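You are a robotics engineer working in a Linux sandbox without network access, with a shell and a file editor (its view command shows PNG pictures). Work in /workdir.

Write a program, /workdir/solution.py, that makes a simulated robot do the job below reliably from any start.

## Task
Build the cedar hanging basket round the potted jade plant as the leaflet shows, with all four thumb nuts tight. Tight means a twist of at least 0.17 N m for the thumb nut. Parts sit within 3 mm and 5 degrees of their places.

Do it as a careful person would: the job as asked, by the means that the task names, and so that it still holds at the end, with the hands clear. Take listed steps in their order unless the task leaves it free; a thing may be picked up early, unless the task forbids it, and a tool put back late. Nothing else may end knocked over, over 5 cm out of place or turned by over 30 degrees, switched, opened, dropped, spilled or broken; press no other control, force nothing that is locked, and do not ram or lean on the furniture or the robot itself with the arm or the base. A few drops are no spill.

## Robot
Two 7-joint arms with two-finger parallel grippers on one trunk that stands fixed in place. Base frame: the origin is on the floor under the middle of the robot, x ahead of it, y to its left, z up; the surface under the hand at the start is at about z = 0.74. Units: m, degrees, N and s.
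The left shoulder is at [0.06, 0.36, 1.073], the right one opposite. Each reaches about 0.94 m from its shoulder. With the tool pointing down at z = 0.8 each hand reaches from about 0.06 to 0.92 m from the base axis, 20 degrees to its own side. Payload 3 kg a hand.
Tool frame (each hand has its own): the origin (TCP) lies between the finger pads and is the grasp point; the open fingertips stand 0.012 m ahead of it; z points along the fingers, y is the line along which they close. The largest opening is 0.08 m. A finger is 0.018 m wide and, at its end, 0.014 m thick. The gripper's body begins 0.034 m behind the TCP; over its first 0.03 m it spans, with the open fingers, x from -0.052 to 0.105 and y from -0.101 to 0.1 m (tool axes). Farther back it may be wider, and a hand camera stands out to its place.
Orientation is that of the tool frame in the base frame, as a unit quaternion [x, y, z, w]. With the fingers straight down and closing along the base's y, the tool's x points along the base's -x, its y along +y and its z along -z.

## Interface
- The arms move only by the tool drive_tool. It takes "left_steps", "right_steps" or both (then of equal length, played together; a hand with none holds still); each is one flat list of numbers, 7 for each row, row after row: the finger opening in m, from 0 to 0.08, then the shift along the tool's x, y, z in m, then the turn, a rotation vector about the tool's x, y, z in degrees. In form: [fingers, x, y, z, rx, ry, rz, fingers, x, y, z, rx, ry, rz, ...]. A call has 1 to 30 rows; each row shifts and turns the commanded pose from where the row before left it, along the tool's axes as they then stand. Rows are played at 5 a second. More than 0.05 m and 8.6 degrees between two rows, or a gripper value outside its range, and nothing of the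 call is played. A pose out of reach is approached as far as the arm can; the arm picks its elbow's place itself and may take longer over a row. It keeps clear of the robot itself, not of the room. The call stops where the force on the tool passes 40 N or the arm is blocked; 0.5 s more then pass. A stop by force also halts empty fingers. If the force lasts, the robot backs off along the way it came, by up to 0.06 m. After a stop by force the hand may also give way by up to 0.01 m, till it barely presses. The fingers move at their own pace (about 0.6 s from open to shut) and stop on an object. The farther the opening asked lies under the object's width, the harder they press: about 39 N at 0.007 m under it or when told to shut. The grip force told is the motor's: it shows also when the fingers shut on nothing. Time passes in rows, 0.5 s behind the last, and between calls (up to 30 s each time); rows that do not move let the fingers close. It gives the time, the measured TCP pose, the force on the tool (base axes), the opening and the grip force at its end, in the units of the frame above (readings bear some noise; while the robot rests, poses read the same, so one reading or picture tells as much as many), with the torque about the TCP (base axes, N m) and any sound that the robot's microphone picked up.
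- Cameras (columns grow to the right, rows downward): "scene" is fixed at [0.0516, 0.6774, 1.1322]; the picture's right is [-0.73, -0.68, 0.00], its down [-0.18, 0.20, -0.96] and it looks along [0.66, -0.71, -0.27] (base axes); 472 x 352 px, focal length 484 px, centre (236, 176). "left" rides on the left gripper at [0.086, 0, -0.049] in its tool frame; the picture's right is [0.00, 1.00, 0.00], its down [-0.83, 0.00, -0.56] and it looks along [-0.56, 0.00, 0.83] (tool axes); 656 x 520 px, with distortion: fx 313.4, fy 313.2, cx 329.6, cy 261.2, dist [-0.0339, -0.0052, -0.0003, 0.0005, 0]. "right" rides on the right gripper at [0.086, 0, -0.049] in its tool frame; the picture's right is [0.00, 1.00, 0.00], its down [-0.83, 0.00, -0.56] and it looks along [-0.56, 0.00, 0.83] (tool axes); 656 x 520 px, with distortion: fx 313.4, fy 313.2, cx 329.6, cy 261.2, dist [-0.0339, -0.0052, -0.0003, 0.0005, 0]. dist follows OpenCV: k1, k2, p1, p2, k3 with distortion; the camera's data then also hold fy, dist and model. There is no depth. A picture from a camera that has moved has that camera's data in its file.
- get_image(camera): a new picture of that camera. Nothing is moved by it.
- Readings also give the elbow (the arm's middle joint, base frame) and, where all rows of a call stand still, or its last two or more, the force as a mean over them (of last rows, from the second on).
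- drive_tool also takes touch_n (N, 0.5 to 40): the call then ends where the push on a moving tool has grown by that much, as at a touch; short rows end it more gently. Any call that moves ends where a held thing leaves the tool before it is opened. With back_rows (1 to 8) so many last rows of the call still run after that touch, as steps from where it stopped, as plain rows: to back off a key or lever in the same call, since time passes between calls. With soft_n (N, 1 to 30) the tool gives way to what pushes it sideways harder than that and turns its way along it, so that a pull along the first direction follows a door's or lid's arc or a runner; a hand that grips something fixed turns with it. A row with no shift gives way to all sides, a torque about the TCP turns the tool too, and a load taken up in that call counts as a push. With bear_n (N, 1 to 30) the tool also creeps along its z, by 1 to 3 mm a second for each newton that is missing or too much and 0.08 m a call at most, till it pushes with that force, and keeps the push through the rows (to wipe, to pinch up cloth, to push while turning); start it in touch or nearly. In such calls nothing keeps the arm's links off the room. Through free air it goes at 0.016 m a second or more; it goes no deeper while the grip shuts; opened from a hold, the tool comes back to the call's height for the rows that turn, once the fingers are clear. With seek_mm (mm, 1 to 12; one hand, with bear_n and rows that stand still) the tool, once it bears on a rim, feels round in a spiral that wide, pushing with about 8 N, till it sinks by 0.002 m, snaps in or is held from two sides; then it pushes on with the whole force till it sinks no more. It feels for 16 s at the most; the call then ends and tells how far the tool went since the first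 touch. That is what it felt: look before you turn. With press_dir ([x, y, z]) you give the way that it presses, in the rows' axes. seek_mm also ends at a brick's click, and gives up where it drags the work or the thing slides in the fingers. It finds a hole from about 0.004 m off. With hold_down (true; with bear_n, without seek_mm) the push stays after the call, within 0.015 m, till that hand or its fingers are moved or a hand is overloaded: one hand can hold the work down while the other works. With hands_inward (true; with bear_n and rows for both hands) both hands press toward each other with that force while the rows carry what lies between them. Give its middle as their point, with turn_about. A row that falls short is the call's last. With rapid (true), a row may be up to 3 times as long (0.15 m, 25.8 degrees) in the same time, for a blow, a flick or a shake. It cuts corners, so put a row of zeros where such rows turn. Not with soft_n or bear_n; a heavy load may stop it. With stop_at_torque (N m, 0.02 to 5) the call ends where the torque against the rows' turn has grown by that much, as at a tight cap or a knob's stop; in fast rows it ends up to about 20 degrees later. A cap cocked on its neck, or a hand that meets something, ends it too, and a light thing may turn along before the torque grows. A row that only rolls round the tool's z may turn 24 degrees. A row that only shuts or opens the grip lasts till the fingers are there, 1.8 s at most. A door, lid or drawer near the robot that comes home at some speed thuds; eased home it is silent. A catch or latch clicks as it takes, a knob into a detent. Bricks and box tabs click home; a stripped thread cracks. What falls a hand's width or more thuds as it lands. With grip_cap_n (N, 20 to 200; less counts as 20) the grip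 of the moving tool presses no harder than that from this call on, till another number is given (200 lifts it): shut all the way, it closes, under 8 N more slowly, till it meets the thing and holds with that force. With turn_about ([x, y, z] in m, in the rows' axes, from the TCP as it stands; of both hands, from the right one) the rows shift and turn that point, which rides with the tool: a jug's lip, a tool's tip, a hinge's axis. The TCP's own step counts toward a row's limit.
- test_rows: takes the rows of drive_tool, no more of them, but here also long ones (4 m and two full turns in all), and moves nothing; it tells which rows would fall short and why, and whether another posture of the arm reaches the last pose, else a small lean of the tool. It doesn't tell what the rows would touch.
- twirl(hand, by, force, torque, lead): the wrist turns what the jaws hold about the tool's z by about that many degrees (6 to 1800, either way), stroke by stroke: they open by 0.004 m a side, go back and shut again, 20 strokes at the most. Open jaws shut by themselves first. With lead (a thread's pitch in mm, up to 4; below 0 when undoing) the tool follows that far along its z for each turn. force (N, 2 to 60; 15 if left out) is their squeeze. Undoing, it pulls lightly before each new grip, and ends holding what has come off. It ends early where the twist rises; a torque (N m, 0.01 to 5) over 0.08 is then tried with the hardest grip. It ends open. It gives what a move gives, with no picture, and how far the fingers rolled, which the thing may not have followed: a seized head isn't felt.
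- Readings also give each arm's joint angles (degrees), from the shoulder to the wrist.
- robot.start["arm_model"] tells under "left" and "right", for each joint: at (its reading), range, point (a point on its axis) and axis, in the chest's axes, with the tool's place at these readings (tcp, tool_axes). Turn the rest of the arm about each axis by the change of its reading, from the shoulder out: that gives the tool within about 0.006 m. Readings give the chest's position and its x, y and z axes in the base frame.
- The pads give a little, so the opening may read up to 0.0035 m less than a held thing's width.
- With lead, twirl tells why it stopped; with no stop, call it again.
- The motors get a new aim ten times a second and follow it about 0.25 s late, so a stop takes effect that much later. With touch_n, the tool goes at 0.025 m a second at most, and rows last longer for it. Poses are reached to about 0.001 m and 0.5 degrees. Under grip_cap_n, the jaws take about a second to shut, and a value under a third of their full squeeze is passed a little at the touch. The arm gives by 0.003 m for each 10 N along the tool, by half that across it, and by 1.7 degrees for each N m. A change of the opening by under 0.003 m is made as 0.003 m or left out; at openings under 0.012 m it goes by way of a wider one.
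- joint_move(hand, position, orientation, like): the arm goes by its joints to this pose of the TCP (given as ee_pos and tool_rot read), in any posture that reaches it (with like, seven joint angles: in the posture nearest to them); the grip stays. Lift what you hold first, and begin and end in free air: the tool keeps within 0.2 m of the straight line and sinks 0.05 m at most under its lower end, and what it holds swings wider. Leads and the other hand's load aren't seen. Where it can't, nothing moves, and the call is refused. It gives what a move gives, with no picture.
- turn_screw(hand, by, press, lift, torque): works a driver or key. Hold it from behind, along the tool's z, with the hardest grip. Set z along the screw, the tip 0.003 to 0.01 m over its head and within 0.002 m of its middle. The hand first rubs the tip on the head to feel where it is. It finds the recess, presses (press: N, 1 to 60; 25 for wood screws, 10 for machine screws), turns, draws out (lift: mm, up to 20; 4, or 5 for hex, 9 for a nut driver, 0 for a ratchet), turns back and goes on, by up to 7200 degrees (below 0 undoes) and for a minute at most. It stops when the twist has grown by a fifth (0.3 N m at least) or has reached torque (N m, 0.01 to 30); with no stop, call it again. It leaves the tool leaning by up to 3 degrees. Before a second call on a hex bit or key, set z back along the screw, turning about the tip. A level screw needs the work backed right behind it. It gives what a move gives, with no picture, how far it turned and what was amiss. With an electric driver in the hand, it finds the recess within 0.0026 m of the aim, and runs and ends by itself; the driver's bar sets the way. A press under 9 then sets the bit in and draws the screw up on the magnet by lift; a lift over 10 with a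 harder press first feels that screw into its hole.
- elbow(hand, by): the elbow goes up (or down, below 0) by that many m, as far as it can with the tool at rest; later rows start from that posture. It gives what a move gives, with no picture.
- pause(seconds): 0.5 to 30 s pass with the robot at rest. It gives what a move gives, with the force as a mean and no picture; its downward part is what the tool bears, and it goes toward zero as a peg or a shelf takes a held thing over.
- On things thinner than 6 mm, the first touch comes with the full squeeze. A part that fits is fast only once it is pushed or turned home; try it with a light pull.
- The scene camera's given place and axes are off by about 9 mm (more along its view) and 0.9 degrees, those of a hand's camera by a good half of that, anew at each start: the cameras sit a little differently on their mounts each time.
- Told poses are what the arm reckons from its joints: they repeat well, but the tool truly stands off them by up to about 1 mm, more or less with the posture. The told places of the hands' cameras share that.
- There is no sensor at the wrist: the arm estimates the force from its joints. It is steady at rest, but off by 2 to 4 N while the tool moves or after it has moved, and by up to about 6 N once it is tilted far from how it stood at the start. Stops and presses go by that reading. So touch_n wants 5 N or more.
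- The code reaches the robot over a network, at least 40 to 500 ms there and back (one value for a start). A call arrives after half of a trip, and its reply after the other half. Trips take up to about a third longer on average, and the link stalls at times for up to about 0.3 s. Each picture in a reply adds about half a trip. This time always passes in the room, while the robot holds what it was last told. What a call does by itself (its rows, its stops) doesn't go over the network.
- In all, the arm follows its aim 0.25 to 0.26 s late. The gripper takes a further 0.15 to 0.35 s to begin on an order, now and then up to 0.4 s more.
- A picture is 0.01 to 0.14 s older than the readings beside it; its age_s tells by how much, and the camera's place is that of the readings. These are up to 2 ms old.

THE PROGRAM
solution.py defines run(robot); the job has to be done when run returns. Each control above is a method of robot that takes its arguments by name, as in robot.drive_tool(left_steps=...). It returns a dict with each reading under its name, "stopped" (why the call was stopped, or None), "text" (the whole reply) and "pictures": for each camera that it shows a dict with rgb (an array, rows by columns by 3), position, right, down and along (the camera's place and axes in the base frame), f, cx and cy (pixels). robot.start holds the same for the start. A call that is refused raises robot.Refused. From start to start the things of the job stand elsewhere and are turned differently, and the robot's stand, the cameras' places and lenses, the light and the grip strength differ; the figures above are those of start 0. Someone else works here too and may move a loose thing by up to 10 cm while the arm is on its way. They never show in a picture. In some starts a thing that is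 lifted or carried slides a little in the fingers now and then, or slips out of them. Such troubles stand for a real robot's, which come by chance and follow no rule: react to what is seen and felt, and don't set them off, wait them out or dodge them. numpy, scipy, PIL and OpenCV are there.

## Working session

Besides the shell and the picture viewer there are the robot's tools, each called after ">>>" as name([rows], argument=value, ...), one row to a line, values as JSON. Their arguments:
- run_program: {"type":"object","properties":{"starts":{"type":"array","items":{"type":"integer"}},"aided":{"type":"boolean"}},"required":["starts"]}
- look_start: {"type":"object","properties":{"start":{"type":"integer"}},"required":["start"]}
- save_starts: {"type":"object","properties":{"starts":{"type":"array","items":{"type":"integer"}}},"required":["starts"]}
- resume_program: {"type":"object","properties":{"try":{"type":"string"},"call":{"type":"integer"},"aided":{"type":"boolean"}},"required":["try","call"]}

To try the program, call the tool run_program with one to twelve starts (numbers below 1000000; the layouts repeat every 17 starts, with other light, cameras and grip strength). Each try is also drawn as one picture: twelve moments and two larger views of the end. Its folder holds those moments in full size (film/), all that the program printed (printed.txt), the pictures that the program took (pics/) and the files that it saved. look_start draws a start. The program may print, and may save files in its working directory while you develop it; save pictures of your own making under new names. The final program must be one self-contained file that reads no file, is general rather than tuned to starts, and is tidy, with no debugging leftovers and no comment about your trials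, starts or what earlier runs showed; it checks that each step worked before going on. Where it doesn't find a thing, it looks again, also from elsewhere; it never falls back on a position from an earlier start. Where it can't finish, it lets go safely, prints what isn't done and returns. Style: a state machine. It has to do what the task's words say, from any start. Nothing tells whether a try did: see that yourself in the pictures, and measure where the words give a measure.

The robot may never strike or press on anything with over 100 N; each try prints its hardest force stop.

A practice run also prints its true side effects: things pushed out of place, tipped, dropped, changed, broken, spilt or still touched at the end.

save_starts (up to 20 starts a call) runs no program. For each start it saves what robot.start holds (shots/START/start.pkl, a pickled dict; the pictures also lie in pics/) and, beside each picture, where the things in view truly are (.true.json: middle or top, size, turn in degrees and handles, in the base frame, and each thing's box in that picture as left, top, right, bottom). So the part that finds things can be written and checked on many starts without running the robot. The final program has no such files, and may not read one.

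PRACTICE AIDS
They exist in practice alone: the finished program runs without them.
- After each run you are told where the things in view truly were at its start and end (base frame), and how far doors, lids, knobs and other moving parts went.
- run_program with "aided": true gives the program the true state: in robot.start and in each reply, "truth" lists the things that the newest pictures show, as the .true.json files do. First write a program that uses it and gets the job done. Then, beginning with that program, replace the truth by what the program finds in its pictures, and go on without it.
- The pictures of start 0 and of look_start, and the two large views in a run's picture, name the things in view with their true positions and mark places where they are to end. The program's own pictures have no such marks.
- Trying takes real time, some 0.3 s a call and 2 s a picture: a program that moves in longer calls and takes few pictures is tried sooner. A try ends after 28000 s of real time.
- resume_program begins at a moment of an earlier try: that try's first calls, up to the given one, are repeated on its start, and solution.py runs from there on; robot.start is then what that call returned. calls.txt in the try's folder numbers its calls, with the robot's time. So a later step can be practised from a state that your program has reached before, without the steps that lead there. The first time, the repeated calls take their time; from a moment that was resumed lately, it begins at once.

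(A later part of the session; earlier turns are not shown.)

```bash
cd /workdir; ls src; wc -l src/*.py; cat mk.sh; cat src/30_skills.py
```

```text
10_core.py
12_shapes.py
15_view.py
16_fit.py
17_calib.py
18_find.py
20_arm.py
22_room.py
24_grips.py
26_world.py
30_skills.py
40_job.py
x_arm0.py
x_drop.py
x_e1.py
x_e2.py
x_e3.py
x_e4.py
x_e5.py
x_e6.py
x_e7.py
x_exp.py
x_log.py
x_opt.py
x_util.py
   124 src/10_core.py
   265 src/12_shapes.py
   135 src/15_view.py
   105 src/16_fit.py
   109 src/17_calib.py
   317 src/18_find.py
   222 src/20_arm.py
    96 src/22_room.py
   137 src/24_grips.py
   527 src/26_world.py
   381 src/30_skills.py
   175 src/40_job.py
    28 src/x_arm0.py
    31 src/x_drop.py
    15 src/x_e1.py
    50 src/x_e2.py
    13 src/x_e3.py
    33 src/x_e4.py
    21 src/x_e5.py
    26 src/x_e6.py
    44 src/x_e7.py
    33 src/x_exp.py
   111 src/x_log.py
     1 src/x_opt.py
    10 src/x_util.py
  3009 total
#!/bin/bash
# usage: mk.sh [extra files]   dev build with logging
cd /workdir; cat src/[0-9]*.py src/x_log.py "$@" > solution.py; python3 -m py_compile solution.py


# ---------------------------------------------------------------- handling things

IN_HAND = {SLAT: (0.003, 0.0004, 0.002, 1.0, 4.0, 1.0), PLANT: (0.002, 0.001, 0.002, 3.0, 0.7, 0),
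           HANGER: (0.002, 0.0004, 0.002, 1.5, 4.0, 2.0), NUT: (0.0007, 0.0003, 0.0015, 0.5, 3.0, 0)}
# The points of a part that lead the way onto the rods or into the ring, and how well they have to be lined up.
LEADS = {SLAT: (np.array([[-ROD_OFFSET, 0, -0.01], [ROD_OFFSET, 0, -0.01]]), 0.0011), PLANT: (np.zeros((1, 3)), 0.0012),
         HANGER: (CORNERS, 0.0011), NUT: (np.array([[0, 0, -0.008]]), 0.0007)}
THREAD_TURN = 6 * 360                 # a nut meets its seat after about so many degrees
FULL_TWIST = 0.36                     # N m; about all that the pads can pass on to a nut
PROOF_TWIST = 0.22                    # N m; a nut that bears this is tight


class Hands:
    """What the hands do. Each skill checks its result and raises Trouble if it is not as it should be."""

    def __init__(self, world):
        self.world = world
        self.lay = None               # how the thing that was taken last lay before

    # ------------------------------------------------------------ going and looking

    def follow_route(self, arm, tool):
        *corners, tool = self.world.route(arm, tool)
        arm.cruise(*corners)
        if corners[-1].gap(tool)[0] > 0.001:
            arm.cruise(tool)

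    def park(self, arm):
        if arm.pose.gap(arm.parking)[0] > 0.02:
            self.follow_route(arm, arm.parking)

    def travel(self, arm, tool):
        for other in self.world.arms:
            if other is not arm:
                self.park(other)
        self.follow_route(arm, tool)

    def locate(self, thing, views, give=STANDING, material=None):
        """Fits a thing to the views, in the end only by one material, if given. The last view must not belie it."""
        before, scene = thing.pose, self.world.standing
        share, count = fit(thing, views[-1:], scene, give, (0.008, 0.004, 0.002), riders=thing.slats(scene))
        if share < 0.4 or count < 10:
            thing.pose = before
            if count >= 10 or len(views) == 1:
                raise Trouble("the %s is not where it should be" % thing.shape.name)
        fit(thing, views, scene, give, (0.003, 0.0015), material)

    def recognise(self, part, view):
        """Finds out from a close view where and which way up a loose part lies."""
        if not Finder([view], self.world.level).recognise(part, self.world.standing, 0.45):
            raise Trouble("the %s is not where it should be" % part.shape.name)

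    def measure_load(self, arm, view):
        """Fits the load's pose in the hand anew. Returns how far it has sunk in the fingers, or None if it is not seen."""
        load, before, trials = arm.load, arm.load.pose, []
        for sag in (0.0, 0.008, 0.016):
            load.pose = before.raised(-sag)
            share, _ = fit(load, [view], self.world.standing, IN_HAND[load.shape], (0.008, 0.004, 0.002, 0.0015), frame=view.tool)
            trials.append(Trial(share - 10 * sag, load.pose))
        best = max(trials, key=lambda trial: trial.share)
        load.pose = best.pose if best.share > 0.35 else before
        view.held = [Thing(load.shape, load.pose)]
        return arm.pose.p[2] - (best.pose @ before.inverse())(arm.pose.p)[2] if best.share > 0.35 else None

    def watch(self, arm):
        """A picture that shows the load still well in the hand."""
        view = arm.look()
        sunk = self.measure_load(arm, view)
        if sunk is None or sunk > 0.006:
            raise Trouble("the %s has slid in the hand" % arm.load.shape.name)
        return view

    # ------------------------------------------------------------ taking and letting go

    def reach_for(self, move):
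        """Brings the open fingers down to their grip, by eye."""
        arm, thing, grip = move.arm, move.thing, move.grip
        arm.opening, planned = grip.opening, thing.pose
        self.world.attempts.append((arm, grip, planned.p))
        self.travel(arm, (planned @ grip.pose).raised(HOVER))
        views = [arm.look()]
        if thing.loose and grip.use is not Use.RAKE:
            self.recognise(thing, views[0])
            if np.any(np.array(planned.gap(thing.pose)) > (0.015, 12)):
                raise Surprise("the %s lies otherwise than was thought" % thing.shape.name)
        give = ANYHOW if thing.upright and thing.pose.tilt > 1 or self.world.perched(thing) else STANDING
        self.locate(thing, views, give)
        for _ in range(2):
            tool = thing.pose @ grip.pose
            if not self.world.room(thing).clear(approach_hulls(arm, tool.raised(0.001), grip.opening), -0.0015):
                raise Trouble("the way to the %s is not free" % thing.shape.name)
            way = [tool.shifted(0.035 * unit(UP - tool.R[2, 1] * tool.R[:, 1])), tool] if len(views) == 1 else [tool]
            if not arm.move(*way, step=0.005, rest=3, touch_n=9):
                raise Trouble("the hand met something on its way to the %s" % thing.shape.name)
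            arm.aim = arm.pose
            views.append(arm.look())
            self.locate(thing, views, give)
            if np.all(np.array(arm.pose.gap(thing.pose @ grip.pose)) < (0.0025, 2.0)):
                break

    def grasp(self, arm, width):
        arm.jaws(0.0)
        if abs(arm.width - width) > 0.003:
            raise Trouble("the fingers did not close on what they should")

    def take(self, move):
        arm, thing = move.arm, move.thing
        self.reach_for(move)
        nominal = move.grip.pose.inverse()
        place = nominal.shifted(((arm.pose.inverse() @ thing.pose).p - nominal.p) * (1, 0, 1))
        self.grasp(arm, move.grip.width)
        self.lay = thing.pose
        arm.load, thing.base, thing.place = thing, arm, place
        arm.go(arm.aim.raised(thing.shape.lift), step=0.005)
        self.watch(arm)

    def let_go(self, arm, opening):
        """Opens the fingers and draws the hand back up."""
        if arm.load:
            arm.load.rest_on(None)
            arm.load = None
        arm.play([opening, opening] + arm.chain.path(arm.aim, arm.aim.raised(0.02), 0.01))
        arm.go(arm.chain.within(arm.aim.raised(HOVER - 0.02)))

    def tool_for(self, arm, pose):
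        """The tool's pose that puts the load at a pose."""
        return pose @ arm.load.place.inverse()

    def set_down(self, arm, goal, opening):
        thing = arm.load
        self.travel(arm, self.tool_for(arm, goal.raised(thing.shape.lift)))
        if self.measure_load(arm, arm.look()) is not None:
            arm.go(self.tool_for(arm, goal.raised(0.006)), step=0.015)
        arm.move(arm.aim.raised(goal.p[2] - thing.pose.p[2] - 0.001), step=0.002, rest=1, touch_n=6)
        if thing.shape is PLANT and goal.tilt > 10:       # the pot leans on the hand, and comes to stand as that backs away
            thing.rest_on(None)
            arm.jaws(OPEN)
            arm.move(*(backed(arm.aim, by).raised(-0.008) for by in (0.015, BACKING)), step=0.003, touch_n=12)
        self.let_go(arm, opening)
        thing.pose = self.world.landing(thing.shape, Pose(thing.pose.p, goal.R))
        self.recognise(thing, arm.look())

    # ------------------------------------------------------------ moving things on the table

    def perform(self, move):
        """Carries out a move that prepares the building."""
        if move.grip.use in (Use.SLIDE, Use.TUG):
            self.slide(move)
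        elif move.grip.use is Use.RAKE:
            self.rake(move)
        else:
            self.take(move)
            self.set_down(move.arm, move.goal, move.grip.opening)

    def slide(self, move):
        arm, floor = move.arm, move.thing
        self.reach_for(move)
        self.grasp(arm, move.grip.width)
        hold = floor.pose.inverse() @ arm.aim
        way = [pose @ hold for pose in (self.world.sweep(move.goal) if move.grip.use is Use.SLIDE else (floor.pose, move.goal))]
        arrived = arm.play([pose for a, b in zip(way, way[1:]) for pose in arm.chain.path(a, b, 0.016, 4.0)] + way[-1:] * 2)
        floor.pose = flat_pose(*(arm.pose @ hold.inverse()).p[:2], self.world.level, (arm.pose @ hold.inverse()).yaw)
        self.let_go(arm, move.grip.opening)
        self.locate(floor, [arm.look()])
        if not arrived:
            raise Trouble("the basket stuck on its way")
        self.world.goal = None

    def rake(self, move):
        """Draws a slat nearer. The hand leaves by the way it came, since the wrist may be bent back there."""
        arm, slat = move.arm, move.thing
        shift = at_height(move.goal.p - slat.pose.p, 0)
        self.reach_for(move)
        start = arm.aim
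        arm.move(start.shifted(shift), step=0.005, rest=1, touch_n=15)
        slat.pose, pivot = slat.pose.shifted(shift - 0.003 * unit(shift)), Pose(arm.pose.p)
        arm.go(start, start.raised(HOVER), start.raised(HOVER).shifted(shift), step=0.015)
        view = arm.look()
        arm.go(start.raised(HOVER))
        poses = [pivot @ flat_pose(0, 0, 0, turn) @ pivot.inverse() @ slat.pose for turn in range(-30, 31, 5)]
        if not Finder([view], self.world.level).place(slat, poses, self.world.standing, 0.45):
            raise Trouble("the slat is not where it should be")

    # ------------------------------------------------------------ building parts in

    def line_up(self, arm, seat):
        """Brings the load to just above the rods' tips, over its seat (a pose in the floor's frame).

        Returns the level shift that is still to be made on the way down.
        """
        load, floor = arm.load, self.world.floor
        leads, tolerance = LEADS[load.shape]
        entry = seat.raised(ROD_TOP - seat.p[2] - load.shape.low[2])
        self.travel(arm, self.world.outlook(arm, self.tool_for(arm, (floor.pose @ entry).raised(0.015))))
        views = []
        for attempt in range(5):
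            if attempt:
                tool = self.tool_for(arm, self.corrected(load, (floor.pose @ entry).raised(0.004)))
                arm.go(tool.raised(0.01), tool, step=0.02)
            views = views[:1] + [self.watch(arm)]
            self.locate(floor, views, KNOWN, "steel" if load.shape is NUT else None)
            misses = ((floor.pose @ entry)(leads) - load.pose(leads)) * (1, 1, 0)
            if attempt and np.linalg.norm(misses, axis=1).max() < tolerance:
                break
        return 0.6 * misses.mean(0)

    @staticmethod
    def corrected(load, goal):
        """The goal, but with as much of the load's present turn as is too small for the wrist to set right."""
        twist = load.pose.twist_to(goal)
        twist[3:5] *= np.degrees(np.linalg.norm(twist[3:5])) > 0.8
        twist[5] *= load.shape is not NUT and abs(np.degrees(twist[5])) > 0.25
        return load.pose.nudged(twist)

    def enter(self, arm, seat):
        """Lines the load up and lowers it past the rods' tips. If it catches, lifts it again and returns False."""
        miss = self.line_up(arm, seat)
        held, start = arm.load.place, arm.aim
        free = arm.move(start.shifted(miss - 0.014 * UP), step=0.002, rest=3, touch_n=9)
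        self.watch(arm)
        if free and held.gap(arm.load.place)[1] < 2.0:
            return True
        arm.go(start.raised(0.01), step=0.005)
        return False

    def lower(self, arm, goal, wiggle):
        """Lowers the load into its seat; with a wiggle, after lifting and turning it a little. False if it sticks."""
        part = arm.load
        if wiggle:
            arm.move(arm.aim.raised(0.005), step=0.002, rest=3)
            self.watch(arm)
            arm.move(self.tool_for(arm, Pose(at_height(goal.p, part.pose.p[2] + 0.002), spin("z", wiggle) @ goal.R)), rest=2)
        for above, step in ((0.004, 0.005), (-0.001, 0.002)):
            drop = goal.p[2] + above - part.pose.p[2]
            if drop < 0 and not arm.move(arm.aim.raised(drop), step=step, rest=2, touch_n=9):
                break
        return part.pose.p[2] - goal.p[2] < 0.005

    def build_in(self, move):
        """Takes a slat, the plant or the hanger and lowers it into its seat."""
        arm, part, floor = move.arm, move.thing, self.world.floor
        seat = floor.pose.inverse() @ move.goal
        self.take(move)
        if not any(self.enter(arm, seat) for _ in range(3)):
            raise Trouble("the %s catches on its way in" % part.shape.name)
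        if not any(self.lower(arm, floor.pose @ seat, wiggle) for wiggle in (0, 0.5, -0.5)):
            raise Trouble("the %s sticks above its seat" % part.shape.name)
        hold = part.place.inverse()
        self.let_go(arm, move.grip.opening)
        part.pose = flat_pose(*part.pose.p[:2], (floor.pose @ seat).p[2], part.pose.yaw)
        self.inspect(arm, part)
        if part.shape is PLANT:
            self.centre(move._replace(grip=move.grip._replace(pose=Pose(move.grip.pose.p, hold.R))), seat)
        if not self.world.settle(part):
            raise Trouble("the %s does not sit in its seat" % part.shape.name)

    def inspect(self, arm, part):
        """Measures the basket and a part that was just put into it, in one picture."""
        view = arm.look()
        self.locate(self.world.floor, [view], KNOWN)
        self.locate(part, [view], KNOWN if part.shape is PLANT else SEATED)

    def measure_leaves(self, arm, plant):
        """Measures the plant's yaw in a picture from right above it."""
        axes = tool_axes(arm.pose.yaw + 180, 20)
        self.travel(arm, Pose(plant.pose.p + 0.34 * UP - axes @ arm.lens.mount.p, axes))
        view = arm.look()
        offsets = np.arange(0.008, 0.027, 0.001)[:, None, None] * circle(UP, 180)
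        yaw = leaf_yaw(offsets, view.sample("green", view.project(plant.pose.p + 0.13 * UP + offsets)))
        plant.pose = Pose(plant.pose.p, spin("z", plant.pose.yaw + wrap(yaw - plant.pose.yaw, 180)))

    def centre(self, move, seat):
        """The ring leaves the pot more play than its place allows: this sets it right, by its trunk."""
        arm, plant, grip = move.arm, move.thing, move.grip
        lead = np.zeros(6)
        for attempt in range(4):
            self.measure_leaves(arm, plant)
            miss = plant.pose.twist_to(self.world.floor.pose @ seat) * (1, 1, 0, 0, 0, 1)
            if np.linalg.norm(miss[:2]) < 0.0013 and abs(np.degrees(miss[5])) < 2.5:
                break
            lead += 0.7 * miss * (attempt > 0)
            start, end = plant.pose @ grip.pose, plant.pose.nudged(miss + lead) @ grip.pose
            arm.go(start.raised(HOVER))
            arm.go(start, step=0.01)
            self.grasp(arm, grip.width)
            arm.move(start.raised(0.004), end.raised(0.004), end, step=0.002, turn=2.0, rest=2, touch_n=12)
            self.let_go(arm, grip.opening)
            plant.pose = plant.pose.nudged(miss)
            self.inspect(arm, plant)

    def start_nut(self, move):
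        """Takes a nut and sets it on its rod."""
        arm, nut, floor = move.arm, move.thing, self.world.floor
        seat = floor.pose.inverse() @ move.goal
        self.take(move)
        miss = self.line_up(arm, seat)
        depth = (floor.pose @ seat).p[2] + THREAD_LENGTH - nut.pose.p[2]
        arm.move(arm.aim.shifted(at_height(miss, depth - 0.001)), step=0.0015, rest=2, touch_n=7)
        if nut.pose.p[2] - (floor.pose @ seat).p[2] > THREAD_LENGTH + 0.0025:
            arm.play([arm.aim] * 2, bear_n=8, seek_mm=3, press_dir=[float(v) for v in -UP @ arm.pose.R])
            arm.aim = arm.pose
        self.watch(arm)
        if nut.pose.p[2] - (floor.pose @ seat).p[2] > THREAD_LENGTH + 0.0025:
            raise Trouble("the nut did not go onto its rod")
        self.let_go(arm, move.grip.opening)
        self.inspect(arm, nut)
        if not self.world.settle(nut):
            raise Trouble("the nut does not sit on its rod")

    def tighten(self, nut):
        """Turns a nut down, stroke by stroke, till it has stood the twist three times running."""
        world, seat = self.world, self.world.seat_of(nut)
        stroke = max(world.strokes(world.floor.pose, seat),
                     key=lambda s: min(s.width, 100) + s.pitch - s.arm.pose.gap(nut.pose)[0])
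        if stroke.width < 30:
            raise Trouble("there is no room to turn the nut")
        arm = stroke.arm
        self.reach_for(Move(arm, nut, nut_grip(stroke.middle - nut.pose.yaw, stroke.pitch), nut.pose, []))
        axis = at_height(nut.pose.p, world.level + seat.p[2])

        def tool(yaw):
            return nut_grip(yaw, stroke.pitch).pose.shifted(axis)

        turned, stood, unloaded = 0.0, 0, []
        while stood < 3:
            if turned > THREAD_TURN + 720:
                raise Trouble("the nut does not tighten")
            back = [NUT_OPENING] + arm.chain.path(arm.aim, tool(stroke.high)) + [tool(stroke.high)]
            arrived = arm.play(back + [NUT_WIDTH, 0.0])       # shutting at one go would jolt the plant out of its place
            if not arrived or abs(arm.width - NUT_WIDTH) > 0.003:
                raise Trouble("the fingers did not close on the nut")
            unloaded.append(arm.torque[2])
            limit = (FULL_TWIST if turned < THREAD_TURN + 180 else PROOF_TWIST) + np.median(unloaded) - arm.torque[2]
            nearly_down = stood or turned + stroke.width > THREAD_TURN - 60
            width, pace = (min(stroke.width, 45), 2.5) if nearly_down else (stroke.width, 8.0)
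            free = arm.move(tool(stroke.high - width), turn=pace, rest=1, stop_at_torque=float(max(limit, 0.1)))
            if not free and "torque" not in arm.stopped:
                raise Trouble("the hand was stopped at the nut: %s" % arm.stopped)
            turned += wrap(stroke.high - arm.pose.yaw - 180)
            stood = 0 if free else stood + 1
        self.let_go(arm, NUT_OPENING)
        nut.place = Pose(seat.p)
        self.inspect(arm, nut)
        above, nut.place = nut.place.p[2] - seat.p[2], Pose(seat.p)
        if above > 0.003:
            raise Trouble("the nut is stuck above its seat")
        world.tight.append(nut)

    def overview(self, arm):
        """A picture of the whole basket from an arm's side."""
        floor = self.world.floor.pose
        yaw = bearing(floor.p - arm.chain.shoulder)
        self.travel(arm, Pose(floor.p - 0.05 * heading(yaw) + 0.37 * UP, tool_axes(yaw, 5)))
        return arm.look()

    # ------------------------------------------------------------ after trouble

    def free(self, arm):
        """Puts down what a hand still holds: on a free spot, or if that has failed, right where it is. Then raises the hand."""
        load, world = arm.load, self.world
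        if load:
            arm.jaws(0.0)
            self.measure_load(arm, arm.look())
        if load and arm.width > 0.003 and not world.threaded(load):
            lay, self.lay = self.lay, None
            if lay:
                return self.put_away(arm, lay)
            arm.move(arm.aim.raised(world.level - load.cloud[:, 2].min()), step=0.005, rest=1, touch_n=6)
        if load or arm.pose.p[2] < world.level + 0.3:
            self.let_go(arm, min(max(arm.opening, arm.width + 0.008, 0.02), OPEN))

    def put_away(self, arm, lay):
        load, opening = arm.load, min(arm.width + 0.012, OPEN)
        room = self.world.room(load)
        for spot in self.world.spots(load, False, None if Thing(load.shape, lay).upright else lay.R):
            if self.world.access(arm, self.tool_for(arm, spot.raised(0.003)), opening, room, 0.003) == []:
                arm.move(arm.aim.raised(0.02), step=0.005, rest=1)
                return self.set_down(arm, spot, opening)
        raise Trouble("there is no room to put the %s down" % load.shape.name)
```

```bash
cd /workdir; cat src/40_job.py
```

```text
# ---------------------------------------------------------------- the job

# Where each hand looks from to take stock: x, y, z, yaw and pitch of the tool.
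SURVEY = {"left": [(0.48, 0.16, 1.05, 0, 25), (0.62, 0.15, 1.06, 0, 10), (0.58, 0.10, 1.03, 55, 0), (0.58, 0.10, 1.03, 0, -5),
                   (0.58, 0.10, 1.03, -70, 0), (0.60, 0.10, 1.03, -130, 10), (0.68, 0.10, 1.03, -185, 0),
                   (0.74, 0.12, 1.08, -180, 25)],
          "right": [(0.50, -0.32, 1.05, 0, 25), (0.62, -0.42, 1.08, 0, 10), (0.66, -0.52, 1.08, 50, 10),
                    (0.72, -0.25, 1.08, -55, 10), (0.58, -0.08, 1.03, -55, 0), (0.58, -0.08, 1.03, 0, -5),
                    (0.58, -0.04, 1.03, 70, 0), (0.60, -0.04, 1.03, 130, 10), (0.68, -0.04, 1.03, 185, 0),
                    (0.74, -0.32, 1.08, 170, 25)]}
NOMINAL_LEVEL = 0.74
MOST_TROUBLES = 25
MOST_SEARCHES = 5
MOST_STEPS = 200


class State(Enum):
    SURVEY = "find the parts"
    UPRIGHT = "turn fallen parts the right way up"
    SITE = "bring the basket's floor within reach"
    SLATS = "stack the slats"
    PLANT = "set the plant in the ring"
    HANGER = "put the hanger on the rods"
    NUTS = "put the nuts on and tighten them"
    CHECK = "check the basket"
    RECOVER = "free the hands"
    STOP = "stand clear"
    DONE = "done"


class Job:
    """The state machine. Each state is a method of its name that returns the next state."""

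    def __init__(self, robot):
        self.robot = robot
        self.arms = [Arm(robot, name) for name in HANDS]
        self.world = self.hands = None
        self.troubles, self.searches, self.astray = 0, 0, []

    def run(self, state=State.SURVEY):
        steps = 0
        while state is not State.DONE:
            steps += 1
            state = State.STOP if steps > MOST_STEPS else state
            try:
                state = getattr(self, state.name.lower())()
            except (Trouble, self.robot.Refused) as trouble:
                print("Trouble (%s): %s" % (state.value, trouble))
                self.troubles += 1
                if state is State.STOP or self.troubles >= MOST_TROUBLES or self.searches >= MOST_SEARCHES:
                    state = State.DONE if state is State.STOP else State.STOP
                else:
                    state = State.UPRIGHT if isinstance(trouble, Surprise) else State.RECOVER

    def look_round(self, arm):
        """One hand's views of the table; after each trouble from slightly other places."""
        lift = max([thing.cloud[:, 2].max() - 0.99 for thing in self.world.things] + [0.0]) if self.world else 0.0
        aside = min(0.015 * self.troubles, 0.04) * heading(137.5 * self.troubles)
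        poses = [arm.chain.within(Pose(aside + (x, y, z + lift), tool_axes(yaw, pitch)))
                 for x, y, z, yaw, pitch in SURVEY[arm.name]]
        views = []
        arm.opening = OPEN
        for pose in poses:
            if self.world:
                self.hands.travel(arm, pose)
            else:
                arm.cruise(pose)
            views.append(arm.look())
        return views

    def survey(self):
        views, levels = [], []
        for arm, other in zip(self.arms, self.arms[::-1]):
            if not self.world:
                other.cruise(Pose(at_height(other.pose.p, 1.12), other.pose.R), other.parking)
                arm.go(Pose(at_height(arm.pose.p, 1.08), arm.pose.R))
            own = self.look_round(arm)
            levels.append(self.world.level if self.world else calibrate(arm.lens, own, NOMINAL_LEVEL))
            views += own
        if None in levels:
            raise Trouble("the cameras could not be calibrated")
        finder = Finder(views, float(np.mean(levels)))
        things = finder.kit(self.world.things if self.world else [])
        missing = [shape.name for shape in KIT if lacking(shape, things)]
        self.searches = self.searches + 1 if missing else 0
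        if missing:
            raise Trouble("not found: " + ", ".join(missing))
        if self.world:
            self.world.things = things
            for thing in sorted(things, key=lambda thing: thing.pose.p[2]):
                if thing.loose:
                    self.world.settle(thing)
        else:
            self.world = World(self.arms, finder.level, things, *finder.surroundings(things))
            self.hands = Hands(self.world)
        return State.UPRIGHT

    def upright(self):
        things = self.world.things
        fallen = list(filter(self.world.perched, things)) or [thing for thing in things if not thing.upright]
        if not fallen:
            return State.SITE
        self.hands.perform(self.world.toward_upright(fallen[0]))
        return State.UPRIGHT

    def site(self):
        move = self.world.toward_site()
        if move is None:
            return State.SLATS
        self.hands.perform(move)
        return State.SITE

    def build(self, shape, state, following):
        """One move toward building in all parts of a kind."""
        if not self.world.loose(shape):
            return following
        move, direct = self.world.toward(self.world.loose(shape), self.world.seat_goals(shape))
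        (self.hands.build_in if direct else self.hands.perform)(move)
        return state

    def slats(self):
        return self.build(SLAT, State.SLATS, State.PLANT)

    def plant(self):
        return self.build(PLANT, State.PLANT, State.HANGER)

    def hanger(self):
        return self.build(HANGER, State.HANGER, State.NUTS)

    def nuts(self):
        world = self.world
        slack = [nut for nut in world.built(NUT) if nut not in world.tight]
        if slack:
            self.hands.tighten(slack[0])
        elif world.loose(NUT):
            move, direct = world.toward(world.loose(NUT), world.nut_goals(*world.next_rod()))
            (self.hands.start_nut if direct else self.hands.perform)(move)
        else:
            return State.CHECK
        return State.NUTS

    def check(self):
        world = self.world
        views = [self.hands.overview(arm) for arm in self.arms]
        self.hands.locate(world.floor, views, KNOWN)
        self.astray = [part for part in world.built() if not world.stays(part, views)]
        return State.STOP

    def recover(self):
        for arm in self.arms if self.world else []:
            self.hands.free(arm)
        return State.SURVEY

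    def stop(self):
        for lack in self.lacks():
            print("Not done:", lack)
        for arm in self.arms if self.world else []:
            if arm.load or arm.opening == 0:
                self.hands.free(arm)
            self.hands.park(arm)
        return State.DONE

    def lacks(self):
        if not self.world:
            return ["the parts were not found, so nothing is built"]
        counts = [(len(self.world.loose(shape)), shape.name, "not built in") for shape in SEATS]
        counts.append((KIT[NUT] - len(self.world.tight), NUT.name, "not tight"))
        counts += [(1, part.shape.name, "not seen in its place") for part in self.astray]
        return ["%d x %s %s" % count for count in counts if count[0]]


def run(robot):
    Job(robot).run()
```

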